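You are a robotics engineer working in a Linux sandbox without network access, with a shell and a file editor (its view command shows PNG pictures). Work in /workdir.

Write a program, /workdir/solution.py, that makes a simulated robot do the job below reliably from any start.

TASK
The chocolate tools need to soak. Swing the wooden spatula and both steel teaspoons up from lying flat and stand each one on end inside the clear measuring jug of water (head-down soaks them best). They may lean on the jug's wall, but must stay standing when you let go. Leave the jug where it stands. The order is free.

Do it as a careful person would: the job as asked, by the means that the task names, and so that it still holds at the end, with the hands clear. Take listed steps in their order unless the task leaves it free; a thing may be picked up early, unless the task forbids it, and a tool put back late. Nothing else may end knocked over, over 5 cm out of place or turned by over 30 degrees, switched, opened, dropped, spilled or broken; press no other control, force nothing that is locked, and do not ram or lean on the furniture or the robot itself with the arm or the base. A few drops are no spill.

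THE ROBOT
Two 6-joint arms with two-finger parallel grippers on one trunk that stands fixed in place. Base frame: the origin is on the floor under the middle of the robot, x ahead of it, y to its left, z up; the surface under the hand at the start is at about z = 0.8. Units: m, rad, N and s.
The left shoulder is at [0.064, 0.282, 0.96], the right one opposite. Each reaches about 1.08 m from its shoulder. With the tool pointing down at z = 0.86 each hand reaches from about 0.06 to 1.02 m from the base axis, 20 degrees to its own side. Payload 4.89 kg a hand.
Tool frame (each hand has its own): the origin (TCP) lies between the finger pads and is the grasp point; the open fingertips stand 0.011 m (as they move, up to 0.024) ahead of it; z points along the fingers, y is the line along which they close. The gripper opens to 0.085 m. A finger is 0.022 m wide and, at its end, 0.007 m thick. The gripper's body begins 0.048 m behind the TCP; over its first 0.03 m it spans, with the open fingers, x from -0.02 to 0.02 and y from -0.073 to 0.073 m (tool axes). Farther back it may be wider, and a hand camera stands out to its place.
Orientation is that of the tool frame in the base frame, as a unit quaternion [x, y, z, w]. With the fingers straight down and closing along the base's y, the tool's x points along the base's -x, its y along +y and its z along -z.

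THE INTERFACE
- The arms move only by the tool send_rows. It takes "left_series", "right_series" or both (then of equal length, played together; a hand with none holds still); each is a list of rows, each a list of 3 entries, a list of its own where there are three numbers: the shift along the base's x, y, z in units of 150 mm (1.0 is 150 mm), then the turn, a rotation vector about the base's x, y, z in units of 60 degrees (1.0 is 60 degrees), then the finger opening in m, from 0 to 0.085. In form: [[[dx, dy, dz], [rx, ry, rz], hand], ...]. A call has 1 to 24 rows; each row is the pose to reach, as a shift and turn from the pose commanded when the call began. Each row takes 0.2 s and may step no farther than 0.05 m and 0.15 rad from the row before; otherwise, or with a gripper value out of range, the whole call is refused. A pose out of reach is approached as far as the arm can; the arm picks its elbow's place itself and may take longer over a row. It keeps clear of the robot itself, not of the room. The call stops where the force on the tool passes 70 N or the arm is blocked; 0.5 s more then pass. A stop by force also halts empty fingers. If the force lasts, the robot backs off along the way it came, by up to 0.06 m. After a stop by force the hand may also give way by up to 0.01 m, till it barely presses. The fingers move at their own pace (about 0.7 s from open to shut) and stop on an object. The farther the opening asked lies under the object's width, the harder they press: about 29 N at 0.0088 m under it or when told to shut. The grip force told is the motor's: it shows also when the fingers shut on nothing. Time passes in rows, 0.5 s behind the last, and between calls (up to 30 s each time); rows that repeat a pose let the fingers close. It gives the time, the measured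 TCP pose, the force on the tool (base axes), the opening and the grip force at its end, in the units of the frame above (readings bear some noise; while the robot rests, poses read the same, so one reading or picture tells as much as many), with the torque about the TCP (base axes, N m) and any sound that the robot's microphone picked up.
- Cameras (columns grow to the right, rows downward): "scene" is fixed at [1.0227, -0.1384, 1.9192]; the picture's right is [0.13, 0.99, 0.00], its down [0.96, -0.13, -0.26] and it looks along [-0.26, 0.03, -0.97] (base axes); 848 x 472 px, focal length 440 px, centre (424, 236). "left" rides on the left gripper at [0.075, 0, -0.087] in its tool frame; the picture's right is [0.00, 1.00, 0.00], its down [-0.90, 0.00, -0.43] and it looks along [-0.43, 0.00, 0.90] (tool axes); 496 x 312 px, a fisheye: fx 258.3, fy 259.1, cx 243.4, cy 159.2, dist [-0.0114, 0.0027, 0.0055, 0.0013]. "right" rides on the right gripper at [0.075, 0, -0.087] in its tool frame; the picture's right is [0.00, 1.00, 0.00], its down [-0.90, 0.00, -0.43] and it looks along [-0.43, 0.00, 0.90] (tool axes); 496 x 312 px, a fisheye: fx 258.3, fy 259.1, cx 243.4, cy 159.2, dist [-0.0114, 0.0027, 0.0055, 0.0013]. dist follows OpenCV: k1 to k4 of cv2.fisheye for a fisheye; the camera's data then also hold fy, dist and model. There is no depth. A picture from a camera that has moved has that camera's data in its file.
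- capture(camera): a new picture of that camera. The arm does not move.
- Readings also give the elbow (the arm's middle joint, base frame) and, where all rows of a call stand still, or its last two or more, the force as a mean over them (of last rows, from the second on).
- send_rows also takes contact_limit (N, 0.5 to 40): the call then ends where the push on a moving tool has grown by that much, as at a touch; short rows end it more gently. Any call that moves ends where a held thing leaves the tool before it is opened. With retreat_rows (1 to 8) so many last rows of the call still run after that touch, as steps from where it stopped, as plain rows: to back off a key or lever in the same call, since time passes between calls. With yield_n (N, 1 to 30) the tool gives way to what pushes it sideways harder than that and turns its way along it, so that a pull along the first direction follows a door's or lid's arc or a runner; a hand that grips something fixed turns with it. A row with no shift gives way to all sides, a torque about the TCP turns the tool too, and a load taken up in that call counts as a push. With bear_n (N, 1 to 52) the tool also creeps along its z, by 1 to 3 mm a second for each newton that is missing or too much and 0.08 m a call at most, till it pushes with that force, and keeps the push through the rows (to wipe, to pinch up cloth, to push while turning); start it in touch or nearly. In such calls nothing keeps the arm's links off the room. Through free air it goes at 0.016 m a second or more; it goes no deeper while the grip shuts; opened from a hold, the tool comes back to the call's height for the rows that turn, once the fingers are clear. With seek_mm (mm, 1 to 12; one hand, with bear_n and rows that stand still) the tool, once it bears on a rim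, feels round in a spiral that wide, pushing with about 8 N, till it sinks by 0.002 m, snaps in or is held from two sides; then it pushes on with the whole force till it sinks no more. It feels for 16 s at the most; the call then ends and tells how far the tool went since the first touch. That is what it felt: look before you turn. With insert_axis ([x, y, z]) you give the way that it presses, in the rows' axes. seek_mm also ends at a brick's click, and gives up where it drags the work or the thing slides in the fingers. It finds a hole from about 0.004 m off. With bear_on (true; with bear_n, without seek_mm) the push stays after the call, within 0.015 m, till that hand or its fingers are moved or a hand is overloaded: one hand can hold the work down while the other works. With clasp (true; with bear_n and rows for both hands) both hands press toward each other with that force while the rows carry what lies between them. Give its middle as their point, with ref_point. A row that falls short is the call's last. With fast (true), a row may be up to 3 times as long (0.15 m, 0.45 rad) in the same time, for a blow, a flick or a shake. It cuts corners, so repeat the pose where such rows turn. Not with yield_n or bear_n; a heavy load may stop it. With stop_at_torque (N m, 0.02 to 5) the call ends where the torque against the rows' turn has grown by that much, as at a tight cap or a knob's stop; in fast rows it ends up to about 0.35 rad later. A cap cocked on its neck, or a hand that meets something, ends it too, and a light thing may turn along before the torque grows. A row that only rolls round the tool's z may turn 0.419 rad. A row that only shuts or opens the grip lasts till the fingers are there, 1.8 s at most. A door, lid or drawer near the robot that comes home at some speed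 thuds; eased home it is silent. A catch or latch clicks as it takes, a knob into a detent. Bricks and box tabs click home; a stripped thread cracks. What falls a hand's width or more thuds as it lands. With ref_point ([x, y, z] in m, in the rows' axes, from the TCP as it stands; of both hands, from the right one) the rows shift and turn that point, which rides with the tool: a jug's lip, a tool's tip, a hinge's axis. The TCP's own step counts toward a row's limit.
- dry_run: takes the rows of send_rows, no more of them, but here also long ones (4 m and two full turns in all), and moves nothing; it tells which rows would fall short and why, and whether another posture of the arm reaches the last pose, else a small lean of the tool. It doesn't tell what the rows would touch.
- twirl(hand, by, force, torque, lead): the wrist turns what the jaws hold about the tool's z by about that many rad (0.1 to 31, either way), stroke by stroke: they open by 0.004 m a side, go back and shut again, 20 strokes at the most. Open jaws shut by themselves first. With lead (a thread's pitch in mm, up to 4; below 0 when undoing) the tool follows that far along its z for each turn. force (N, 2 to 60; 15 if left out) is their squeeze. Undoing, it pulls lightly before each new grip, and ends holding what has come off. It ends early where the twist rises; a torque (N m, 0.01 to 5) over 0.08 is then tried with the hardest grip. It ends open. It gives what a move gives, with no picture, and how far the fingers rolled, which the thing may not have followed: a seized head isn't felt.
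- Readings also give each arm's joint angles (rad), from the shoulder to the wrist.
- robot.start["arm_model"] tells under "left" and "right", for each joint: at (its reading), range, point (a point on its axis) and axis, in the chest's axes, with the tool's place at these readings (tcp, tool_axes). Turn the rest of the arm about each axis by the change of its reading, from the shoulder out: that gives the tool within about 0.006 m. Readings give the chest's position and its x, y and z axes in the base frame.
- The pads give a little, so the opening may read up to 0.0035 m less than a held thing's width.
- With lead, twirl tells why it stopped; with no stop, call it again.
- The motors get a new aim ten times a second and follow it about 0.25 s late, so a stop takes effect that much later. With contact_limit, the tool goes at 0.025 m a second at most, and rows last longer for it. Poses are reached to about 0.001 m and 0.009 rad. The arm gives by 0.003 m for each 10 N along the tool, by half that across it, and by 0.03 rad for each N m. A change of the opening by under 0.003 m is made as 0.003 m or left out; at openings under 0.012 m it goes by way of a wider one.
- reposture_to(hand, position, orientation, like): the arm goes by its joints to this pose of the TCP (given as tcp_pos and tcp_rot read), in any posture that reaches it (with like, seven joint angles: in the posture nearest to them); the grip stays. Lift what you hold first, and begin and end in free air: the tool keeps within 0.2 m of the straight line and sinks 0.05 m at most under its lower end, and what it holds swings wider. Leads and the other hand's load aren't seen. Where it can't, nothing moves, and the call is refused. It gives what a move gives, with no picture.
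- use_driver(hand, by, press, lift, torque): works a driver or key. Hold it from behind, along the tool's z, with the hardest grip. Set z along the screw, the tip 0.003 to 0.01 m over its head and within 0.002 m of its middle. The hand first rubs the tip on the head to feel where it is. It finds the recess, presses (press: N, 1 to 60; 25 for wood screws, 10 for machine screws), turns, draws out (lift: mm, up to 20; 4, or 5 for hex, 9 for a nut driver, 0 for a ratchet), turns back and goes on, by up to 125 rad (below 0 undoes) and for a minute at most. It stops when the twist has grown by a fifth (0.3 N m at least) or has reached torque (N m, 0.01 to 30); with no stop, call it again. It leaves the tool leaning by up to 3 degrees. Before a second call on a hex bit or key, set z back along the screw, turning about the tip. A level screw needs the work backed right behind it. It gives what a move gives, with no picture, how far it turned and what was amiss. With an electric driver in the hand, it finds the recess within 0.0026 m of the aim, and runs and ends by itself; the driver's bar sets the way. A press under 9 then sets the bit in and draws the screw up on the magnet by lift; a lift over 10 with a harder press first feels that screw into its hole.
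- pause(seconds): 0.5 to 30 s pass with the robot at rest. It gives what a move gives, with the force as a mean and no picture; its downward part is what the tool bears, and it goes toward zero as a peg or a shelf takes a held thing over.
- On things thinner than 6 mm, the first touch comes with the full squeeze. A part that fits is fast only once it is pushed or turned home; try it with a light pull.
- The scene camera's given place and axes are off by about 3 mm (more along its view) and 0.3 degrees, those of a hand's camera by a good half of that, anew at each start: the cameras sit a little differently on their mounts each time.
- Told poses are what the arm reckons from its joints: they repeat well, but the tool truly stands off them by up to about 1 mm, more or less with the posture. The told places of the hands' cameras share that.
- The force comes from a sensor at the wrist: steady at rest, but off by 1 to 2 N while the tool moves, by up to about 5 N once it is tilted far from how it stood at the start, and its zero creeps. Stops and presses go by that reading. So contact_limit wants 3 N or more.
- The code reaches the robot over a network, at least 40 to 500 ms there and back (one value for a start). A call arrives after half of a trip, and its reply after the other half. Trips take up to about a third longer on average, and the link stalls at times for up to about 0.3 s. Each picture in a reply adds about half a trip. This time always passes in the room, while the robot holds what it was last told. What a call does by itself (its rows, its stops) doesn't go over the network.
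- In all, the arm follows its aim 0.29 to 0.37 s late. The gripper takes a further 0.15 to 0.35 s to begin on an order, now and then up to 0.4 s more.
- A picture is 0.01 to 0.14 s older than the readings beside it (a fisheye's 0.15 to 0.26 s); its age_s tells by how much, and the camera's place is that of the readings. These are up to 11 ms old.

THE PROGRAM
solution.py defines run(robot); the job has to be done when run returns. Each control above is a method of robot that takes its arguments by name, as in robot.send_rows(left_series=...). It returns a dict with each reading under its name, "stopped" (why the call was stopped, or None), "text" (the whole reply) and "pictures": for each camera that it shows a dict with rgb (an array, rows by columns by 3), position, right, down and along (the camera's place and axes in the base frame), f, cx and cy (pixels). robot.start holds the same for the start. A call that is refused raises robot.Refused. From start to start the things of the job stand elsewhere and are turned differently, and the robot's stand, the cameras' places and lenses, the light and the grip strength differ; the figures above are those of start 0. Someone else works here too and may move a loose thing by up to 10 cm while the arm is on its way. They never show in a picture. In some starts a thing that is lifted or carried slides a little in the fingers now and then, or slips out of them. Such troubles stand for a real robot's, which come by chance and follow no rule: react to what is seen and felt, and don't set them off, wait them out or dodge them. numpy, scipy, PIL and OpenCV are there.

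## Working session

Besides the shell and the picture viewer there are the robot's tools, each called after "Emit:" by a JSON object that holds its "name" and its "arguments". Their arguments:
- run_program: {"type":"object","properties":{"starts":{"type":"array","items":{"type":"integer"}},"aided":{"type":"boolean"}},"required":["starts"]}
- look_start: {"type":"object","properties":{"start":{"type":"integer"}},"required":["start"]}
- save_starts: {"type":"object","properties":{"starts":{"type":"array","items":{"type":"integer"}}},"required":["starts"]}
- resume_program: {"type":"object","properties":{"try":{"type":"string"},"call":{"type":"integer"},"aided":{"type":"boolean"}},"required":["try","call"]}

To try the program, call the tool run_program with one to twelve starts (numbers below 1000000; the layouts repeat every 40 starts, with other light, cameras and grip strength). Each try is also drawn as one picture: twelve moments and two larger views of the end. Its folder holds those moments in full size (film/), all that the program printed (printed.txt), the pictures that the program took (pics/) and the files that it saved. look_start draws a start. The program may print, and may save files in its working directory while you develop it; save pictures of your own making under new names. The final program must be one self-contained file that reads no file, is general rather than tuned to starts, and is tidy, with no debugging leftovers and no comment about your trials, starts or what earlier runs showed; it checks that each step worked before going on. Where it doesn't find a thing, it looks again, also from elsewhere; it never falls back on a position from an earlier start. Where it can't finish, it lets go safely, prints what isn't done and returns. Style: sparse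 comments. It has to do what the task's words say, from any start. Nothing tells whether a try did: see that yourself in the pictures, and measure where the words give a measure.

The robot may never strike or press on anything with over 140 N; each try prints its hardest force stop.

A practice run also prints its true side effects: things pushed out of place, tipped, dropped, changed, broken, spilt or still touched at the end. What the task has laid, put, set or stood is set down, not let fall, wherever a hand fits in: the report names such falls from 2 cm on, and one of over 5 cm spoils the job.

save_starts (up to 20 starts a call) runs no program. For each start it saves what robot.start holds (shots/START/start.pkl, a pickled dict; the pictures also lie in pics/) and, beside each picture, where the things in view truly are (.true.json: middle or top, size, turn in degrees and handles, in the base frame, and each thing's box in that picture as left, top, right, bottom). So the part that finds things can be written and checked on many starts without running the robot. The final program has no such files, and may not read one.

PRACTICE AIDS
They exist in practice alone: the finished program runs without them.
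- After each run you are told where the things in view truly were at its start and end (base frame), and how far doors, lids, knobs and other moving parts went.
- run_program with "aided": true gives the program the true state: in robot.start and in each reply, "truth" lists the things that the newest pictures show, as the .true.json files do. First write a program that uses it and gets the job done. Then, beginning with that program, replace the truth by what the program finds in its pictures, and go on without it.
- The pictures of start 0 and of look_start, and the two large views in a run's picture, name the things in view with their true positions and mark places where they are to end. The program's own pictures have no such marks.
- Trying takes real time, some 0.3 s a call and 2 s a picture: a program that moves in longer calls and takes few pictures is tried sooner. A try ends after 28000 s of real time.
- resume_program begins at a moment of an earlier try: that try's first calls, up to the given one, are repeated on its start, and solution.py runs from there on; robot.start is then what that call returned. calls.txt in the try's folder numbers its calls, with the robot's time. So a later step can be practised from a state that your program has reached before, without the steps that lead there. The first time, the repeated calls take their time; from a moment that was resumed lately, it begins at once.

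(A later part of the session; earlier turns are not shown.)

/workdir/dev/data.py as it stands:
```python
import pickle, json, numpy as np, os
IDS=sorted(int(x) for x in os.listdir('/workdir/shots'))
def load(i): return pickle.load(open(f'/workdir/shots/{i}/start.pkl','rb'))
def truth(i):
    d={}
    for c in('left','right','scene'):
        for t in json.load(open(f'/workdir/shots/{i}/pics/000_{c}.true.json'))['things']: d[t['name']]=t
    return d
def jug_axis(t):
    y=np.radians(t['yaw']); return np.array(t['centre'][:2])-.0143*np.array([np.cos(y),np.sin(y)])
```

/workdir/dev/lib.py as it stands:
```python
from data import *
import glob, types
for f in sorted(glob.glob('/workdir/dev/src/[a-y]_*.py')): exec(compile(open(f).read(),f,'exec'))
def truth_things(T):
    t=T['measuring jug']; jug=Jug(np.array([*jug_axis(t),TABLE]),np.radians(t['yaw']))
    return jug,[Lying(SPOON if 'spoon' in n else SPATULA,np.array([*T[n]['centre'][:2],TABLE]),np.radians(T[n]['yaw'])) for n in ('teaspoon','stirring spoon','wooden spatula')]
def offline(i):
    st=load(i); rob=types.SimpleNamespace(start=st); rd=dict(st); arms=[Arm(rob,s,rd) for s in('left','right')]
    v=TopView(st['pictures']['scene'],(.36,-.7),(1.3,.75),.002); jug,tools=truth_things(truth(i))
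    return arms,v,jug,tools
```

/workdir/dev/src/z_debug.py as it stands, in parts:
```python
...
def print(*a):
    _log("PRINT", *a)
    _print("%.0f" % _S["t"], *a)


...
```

View /workdir/dev/z.png

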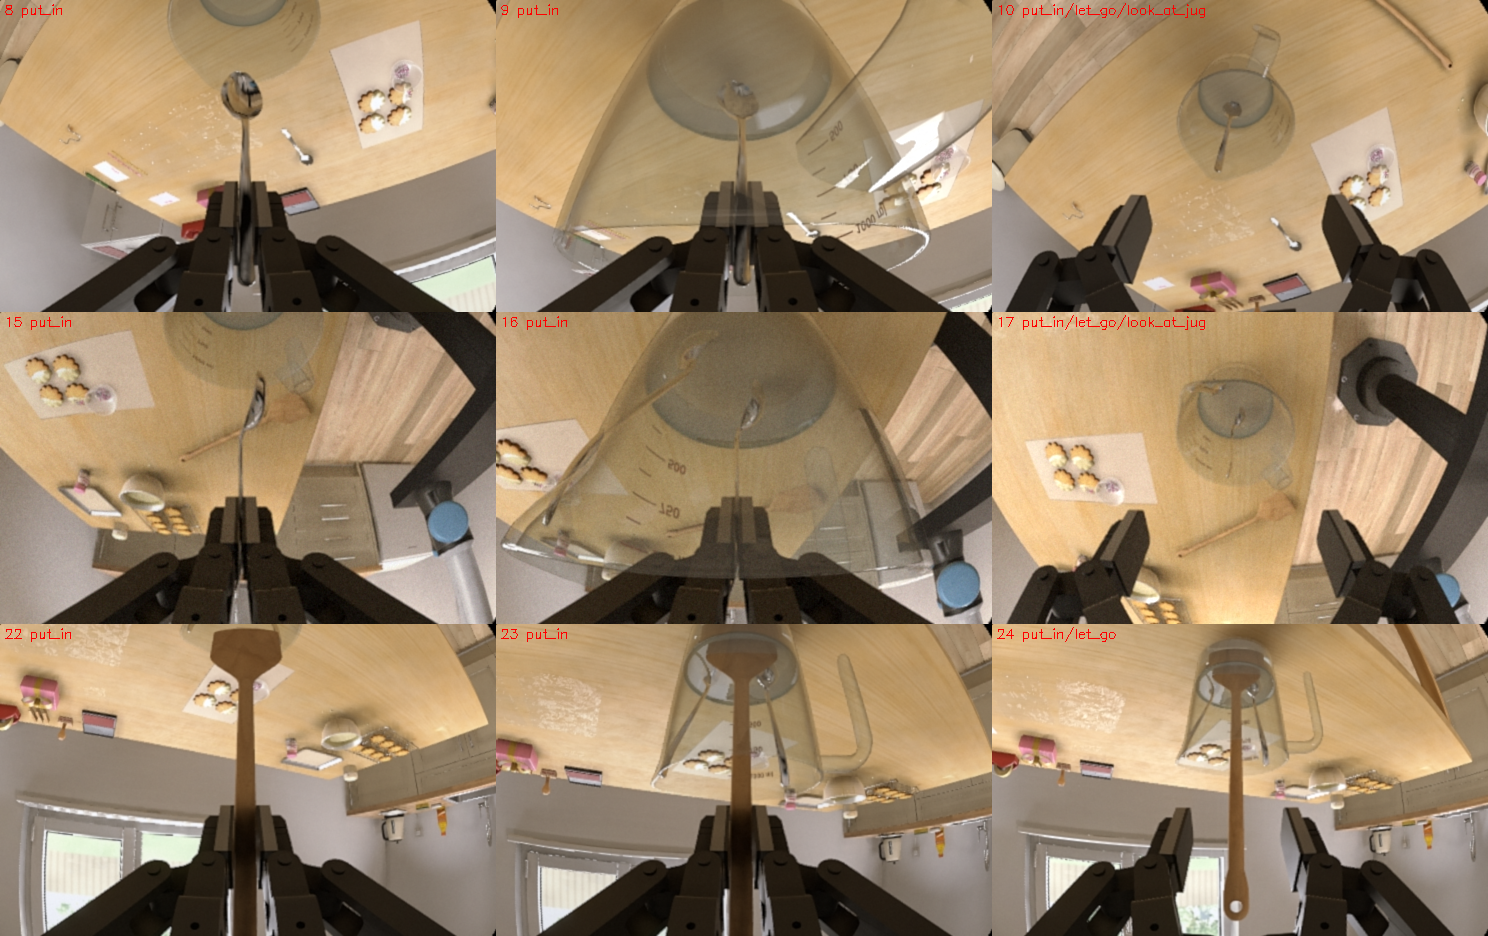

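```bash
cd /workdir && grep -h "FIND_TOOLS" runs/010_start[13]/log.txt | head -8 | cut -c1-200; grep -h -A1 "pick_up/look_at" runs/0{09,10}_start*/log.txt | grep FIND | awk '{print $3,$4,$5,$6,$7,$8,$9,$10}' | head -70; cd dev; cat evalplan.py; python - <<'E'
from data import *
import numpy as np
for i in range(20):
    T=truth(i)
    print(i,[(np.round(T[n]['centre'][:2],2).tolist(),round(T[n]['yaw'])) for n in ('teaspoon','stirring spoon','wooden spatula','measuring jug') if n in T])
print(IDS)
E
```

```text
   1.1 FIND_TOOLS [teaspoon(1.084 0.173 y-124 s0.81), teaspoon(0.943 -0.150 y146 s0.78), teaspoon(1.210 0.509 y90 s0.53), teaspoon(1.210 0.455 y-88 s0.47)] 5.6s
   1.1 FIND_TOOLS [spatula(0.745 0.298 y-23 s0.76), spatula(1.202 0.401 y-87 s0.44), spatula(0.726 0.306 y-23 s0.35), spatula(0.595 -0.038 y-84 s0.33)] 5.3s
  24.2 FIND_TOOLS [teaspoon(1.083 0.175 y-125 s0.64), teaspoon(1.027 0.101 y51 s0.44), teaspoon(1.104 0.354 y-113 s0.31), teaspoon(1.088 0.078 y-17 s0.27)] 1.4s
  28.2 FIND_TOOLS [teaspoon(1.093 0.370 y-113 s0.37), teaspoon(1.092 0.192 y66 s0.34), teaspoon(1.090 0.079 y-17 s0.26), teaspoon(1.051 -0.001 y-7 s0.26)] 1.4s
  32.1 FIND_TOOLS [teaspoon(1.084 0.178 y-127 s0.61), teaspoon(1.019 0.104 y47 s0.44), teaspoon(1.105 0.357 y-112 s0.31), teaspoon(1.086 0.078 y-19 s0.26)] 1.3s
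  37.3 FIND_TOOLS [teaspoon(1.084 0.175 y-124 s0.73), teaspoon(1.033 0.097 y59 s0.37), teaspoon(1.012 0.113 y32 s0.34), teaspoon(1.071 0.313 y66 s0.27)] 1.4s
  42.6 FIND_TOOLS [teaspoon(1.082 0.175 y-129 s0.63), teaspoon(1.021 0.103 y49 s0.44), teaspoon(1.103 0.353 y-115 s0.32), teaspoon(1.085 0.079 y-18 s0.27)] 1.3s
  47.3 FIND_TOOLS [teaspoon(1.083 0.174 y-124 s0.74), teaspoon(1.099 0.354 y-136 s0.43), teaspoon(1.034 0.097 y59 s0.39), teaspoon(1.011 0.115 y30 s0.32)] 0.9s
[teaspoon(0.994 -0.215 y32 s0.86), teaspoon(1.107 -0.027 y-114 s0.33),
[teaspoon(0.995 -0.214 y32 s0.83), teaspoon(0.829 -0.033 y-60 s0.34),
[teaspoon(0.835 0.155 y-39 s0.76), teaspoon(0.832 0.012 y90 s0.31),
[teaspoon(0.836 0.155 y-39 s0.76), teaspoon(0.832 0.013 y90 s0.32),
[teaspoon(0.834 0.097 y-55 s0.68), teaspoon(0.971 -0.070 y169 s0.36),
[teaspoon(0.833 0.097 y-54 s0.68), teaspoon(0.969 -0.067 y166 s0.35),
[spatula(0.668 0.148 y-75 s0.60), spatula(0.658 0.187 y105 s0.29),
[spatula(0.669 0.146 y-75 s0.60), spatula(0.667 0.041 y83 s0.28),
[spatula(1.108 0.366 y-85 s0.39), spatula(1.104 0.454 y-92 s0.20),
[spatula(1.104 0.458 y-91 s0.22), spatula(1.217 0.370 y3 s0.20),
[spatula(1.108 0.368 y-85 s0.40), spatula(1.104 0.459 y-92 s0.21),
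[teaspoon(0.993 0.145 y-152 s0.68), teaspoon(1.179 0.279 y-177 s0.42),
[teaspoon(0.994 0.146 y-151 s0.69), teaspoon(0.992 0.003 y140 s0.33),
[teaspoon(0.732 0.286 y-116 s0.82), teaspoon(0.753 0.167 y-147 s0.51),
[teaspoon(0.731 0.285 y-116 s0.81), teaspoon(0.793 0.198 y41 s0.58),
[teaspoon(1.074 -0.216 y5 s0.77), teaspoon(1.253 -0.308 y98 s0.37),
[teaspoon(1.074 -0.215 y5 s0.81), teaspoon(1.159 -0.205 y-170 s0.32),
[spatula(0.738 0.145 y-144 s0.69), spatula(0.641 -0.039 y91 s0.26),
[spatula(0.736 0.148 y-142 s0.59), spatula(0.792 0.141 y-180 s0.26),
[teaspoon(1.083 0.175 y-125 s0.64), teaspoon(1.027 0.101 y51 s0.44),
[teaspoon(1.093 0.370 y-113 s0.37), teaspoon(1.092 0.192 y66 s0.34),
[teaspoon(1.084 0.178 y-127 s0.61), teaspoon(1.019 0.104 y47 s0.44),
[teaspoon(1.084 0.175 y-124 s0.73), teaspoon(1.033 0.097 y59 s0.37),
[teaspoon(1.082 0.175 y-129 s0.63), teaspoon(1.021 0.103 y49 s0.44),
[teaspoon(1.083 0.174 y-124 s0.74), teaspoon(1.099 0.354 y-136 s0.43),
[teaspoon(1.084 0.178 y-127 s0.62), teaspoon(1.022 0.103 y51 s0.45),
[teaspoon(1.083 0.175 y-125 s0.65), teaspoon(1.021 0.103 y49 s0.44),
[teaspoon(1.094 0.369 y-114 s0.37), teaspoon(1.083 0.173 y57 s0.35),
[teaspoon(1.083 0.175 y-126 s0.61), teaspoon(1.016 0.111 y38 s0.44),
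[teaspoon(1.083 0.177 y-129 s0.62), teaspoon(1.015 0.112 y36 s0.44),
[teaspoon(1.083 0.174 y-124 s0.74), teaspoon(1.034 0.096 y59 s0.41),
[teaspoon(1.083 0.175 y-125 s0.65), teaspoon(1.023 0.102 y51 s0.44),
[teaspoon(1.084 0.175 y54 s0.35), teaspoon(1.094 0.199 y-131 s0.32),
[teaspoon(1.083 0.177 y-129 s0.60), teaspoon(1.015 0.113 y36 s0.44),
[teaspoon(1.083 0.174 y-124 s0.74), teaspoon(1.033 0.097 y58 s0.40),
[teaspoon(1.084 0.176 y-125 s0.68), teaspoon(1.027 0.101 y51 s0.44),
[teaspoon(1.083 0.173 y57 s0.34), teaspoon(1.204 0.014 y101 s0.32),
[teaspoon(1.082 0.177 y-130 s0.61), teaspoon(1.014 0.116 y32 s0.43),
[teaspoon(1.084 0.175 y-124 s0.75), teaspoon(1.012 0.117 y29 s0.31),
[teaspoon(1.084 0.176 y-125 s0.65), teaspoon(1.021 0.104 y49 s0.44),
[teaspoon(1.093 0.367 y-117 s0.38), teaspoon(1.084 0.175 y54 s0.35),
[teaspoon(1.083 0.176 y-129 s0.61), teaspoon(1.015 0.115 y33 s0.43),
[teaspoon(1.083 0.175 y-124 s0.75), teaspoon(1.033 0.098 y58 s0.40),
[teaspoon(1.084 0.176 y-126 s0.63), teaspoon(1.021 0.103 y51 s0.44),
[teaspoon(1.083 0.173 y56 s0.36), teaspoon(1.094 0.200 y-132 s0.29),
[teaspoon(1.084 0.175 y-126 s0.62), teaspoon(1.022 0.103 y50 s0.45),
[teaspoon(1.083 0.175 y-125 s0.66), teaspoon(1.027 0.101 y50 s0.43),
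[teaspoon(1.093 0.370 y-112 s0.38), teaspoon(1.084 0.176 y62 s0.35),
[teaspoon(1.082 0.176 y-129 s0.61), teaspoon(1.019 0.105 y45 s0.44),
[teaspoon(1.083 0.175 y-124 s0.75), teaspoon(1.098 0.357 y-130 s0.38),
[teaspoon(1.083 0.175 y-126 s0.64), teaspoon(1.021 0.103 y49 s0.44),
[teaspoon(1.085 0.175 y54 s0.35), teaspoon(1.061 0.051 y17 s0.31),
[teaspoon(1.084 0.176 y-126 s0.60), teaspoon(1.015 0.112 y37 s0.44),
[teaspoon(1.084 0.177 y-129 s0.59), teaspoon(1.018 0.108 y42 s0.45),
[teaspoon(1.083 0.175 y-124 s0.74), teaspoon(1.036 0.096 y61 s0.39),
[teaspoon(1.084 0.176 y-125 s0.68), teaspoon(1.027 0.101 y49 s0.43),
[teaspoon(1.092 0.370 y-111 s0.36), teaspoon(1.083 0.174 y56 s0.35),
[teaspoon(1.083 0.178 y-128 s0.60), teaspoon(1.015 0.111 y38 s0.44),
[teaspoon(1.084 0.174 y-124 s0.74), teaspoon(1.034 0.097 y59 s0.41),
[teaspoon(1.083 0.175 y-125 s0.66), teaspoon(1.022 0.102 y51 s0.44),
[teaspoon(1.083 0.174 y56 s0.35), teaspoon(1.272 0.283 y107 s0.32),
[teaspoon(1.083 0.177 y-129 s0.61), teaspoon(1.021 0.103 y50 s0.45),
[teaspoon(1.083 0.174 y-124 s0.72), teaspoon(1.031 0.300 y33 s0.41),
[teaspoon(1.083 0.175 y-125 s0.66), teaspoon(1.021 0.104 y49 s0.43),
[teaspoon(1.092 0.366 y-117 s0.37), teaspoon(1.083 0.174 y56 s0.36),
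[teaspoon(1.083 0.175 y-126 s0.62), teaspoon(1.020 0.103 y48 s0.44),
[teaspoon(1.084 0.175 y-125 s0.69), teaspoon(1.029 0.100 y52 s0.44),
[teaspoon(1.083 0.174 y56 s0.35), teaspoon(1.094 0.199 y-131 s0.32),
[teaspoon(1.084 0.178 y-127 s0.61), teaspoon(1.014 0.112 y38 s0.44),
[teaspoon(1.084 0.175 y-124 s0.74), teaspoon(1.030 0.296 y36 s0.43),
from lib import *
import time,sys
ids=[int(a) for a in sys.argv[1:]] or range(20)
for i in ids:
    arms,v,jug,tools=offline(i)
    t=time.time(); room=Room(v,jug,tools,[]); 
    print(i,'jug',jug.position[:2].round(2),'front %.2f'%room.front)
    for tool in tools:
        t=time.time()
        pick,spot=room.plan(arms,tool,0.9)
        s='   %-8s %s yaw %4.0f  '%(tool.shape.name,tool.position[:2].round(2),np.degrees(tool.yaw))
        if pick is None: print(s,'NONE',round(time.time()-t,1)); continue
        s+='cost %.2f %-5s u %.3f tilt %3.0f rev %d skew %3.0f'%(pick.cost,pick.arm.side,pick.grip.station,np.degrees(pick.grip.tilt),pick.grip.reverse,np.degrees(pick.skew))
        if spot: s+=' -> spot %s %4.0f'%(spot.position[:2].round(2),np.degrees(spot.yaw))
        else:
            st=room.stand(pick.arm,pick.grip); s+=' stand side %.0f cost %.2f'%(np.degrees(st.side),st.cost)
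        print(s,'%.1fs'%(time.time()-t))
0 [([1.08, -0.22], 5), ([1.0, 0.15], -149), ([0.74, 0.14], -144), ([0.71, -0.13], 130)]
1 [([0.94, -0.15], 146), ([1.08, 0.18], -124), ([0.75, 0.3], -23), ([0.78, 0.02], -139)]
2 [([1.02, -0.16], -73), ([0.97, 0.15], -63), ([0.75, 0.21], 27), ([0.69, -0.07], 45)]
3 [([1.05, -0.16], -33), ([0.85, 0.32], -54), ([0.62, 0.42], -86), ([0.75, -0.27], 82)]
4 [([0.99, -0.21], 32), ([0.84, 0.16], -39), ([0.67, 0.15], -75), ([0.69, -0.15], -140)]
5 [([0.96, -0.14], 165), ([0.98, 0.18], -165), ([0.68, 0.25], 93), ([0.82, -0.28], -74)]
6 [([1.03, -0.15], 13), ([0.99, 0.16], -40), ([0.57, 0.1], -90), ([0.62, -0.17], 141)]
7 [([0.9, -0.22], -12), ([0.93, 0.12], 15), ([0.68, 0.17], -54), ([0.73, -0.1], 89)]
8 [([1.06, -0.24], 170), ([1.06, 0.12], 32), ([0.81, 0.17], -109), ([0.72, -0.14], -18)]
9 [([0.96, -0.22], -131), ([1.03, 0.12], 173), ([0.73, 0.24], -69), ([0.79, -0.11], -49)]
10 [([1.04, -0.11], -58), ([1.02, 0.25], -19), ([0.76, 0.15], 22), ([0.83, -0.12], 79)]
11 [([0.96, -0.2], 162), ([0.96, 0.09], -40), ([0.73, 0.19], 51), ([0.73, -0.13], -112)]
12 [([1.0, -0.12], -51), ([1.06, 0.21], 3), ([0.66, 0.28], -25), ([0.67, -0.05], 25)]
13 [([1.11, -0.27], -162), ([0.87, 0.12], -51), ([0.71, 0.17], -74), ([0.65, -0.2], -50)]
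14 [([0.86, -0.19], 31), ([0.9, 0.08], -151), ([0.65, 0.33], -144), ([0.67, -0.22], 177)]
15 [([1.0, -0.16], -176), ([0.82, 0.16], -111), ([0.59, 0.14], 111), ([0.67, -0.16], 61)]
16 [([0.92, -0.26], 30), ([1.08, 0.1], -173), ([0.73, 0.1], 127), ([0.73, -0.16], 1)]
17 [([0.96, -0.19], -95), ([1.03, 0.2], 3), ([0.74, 0.29], -171), ([0.73, -0.28], 88)]
18 [([0.95, -0.1], 21), ([0.9, 0.18], 14), ([0.67, 0.16], -107), ([0.64, -0.12], 113)]
19 [([1.05, -0.11], 176), ([0.88, 0.17], 175), ([0.73, 0.35], 1), ([0.73, -0.1], -124)]
[0, 1, 2, 3, 4, 5, 6, 7, 8, 9, 10, 11, 12, 13, 14, 15, 16, 17, 18, 19, 40, 41, 42, 43, 44, 45, 46, 47, 48, 49, 50, 51, 52, 53, 54, 55, 56, 57, 58, 59, 80, 81, 82, 83, 84, 85, 86, 87, 88, 89, 90, 91, 92, 93, 94, 95, 96, 97, 98, 99, 120, 121, 122, 123, 124, 125, 126, 127, 128, 129, 130, 131, 132, 133, 134, 135, 136, 137, 138, 139]
```

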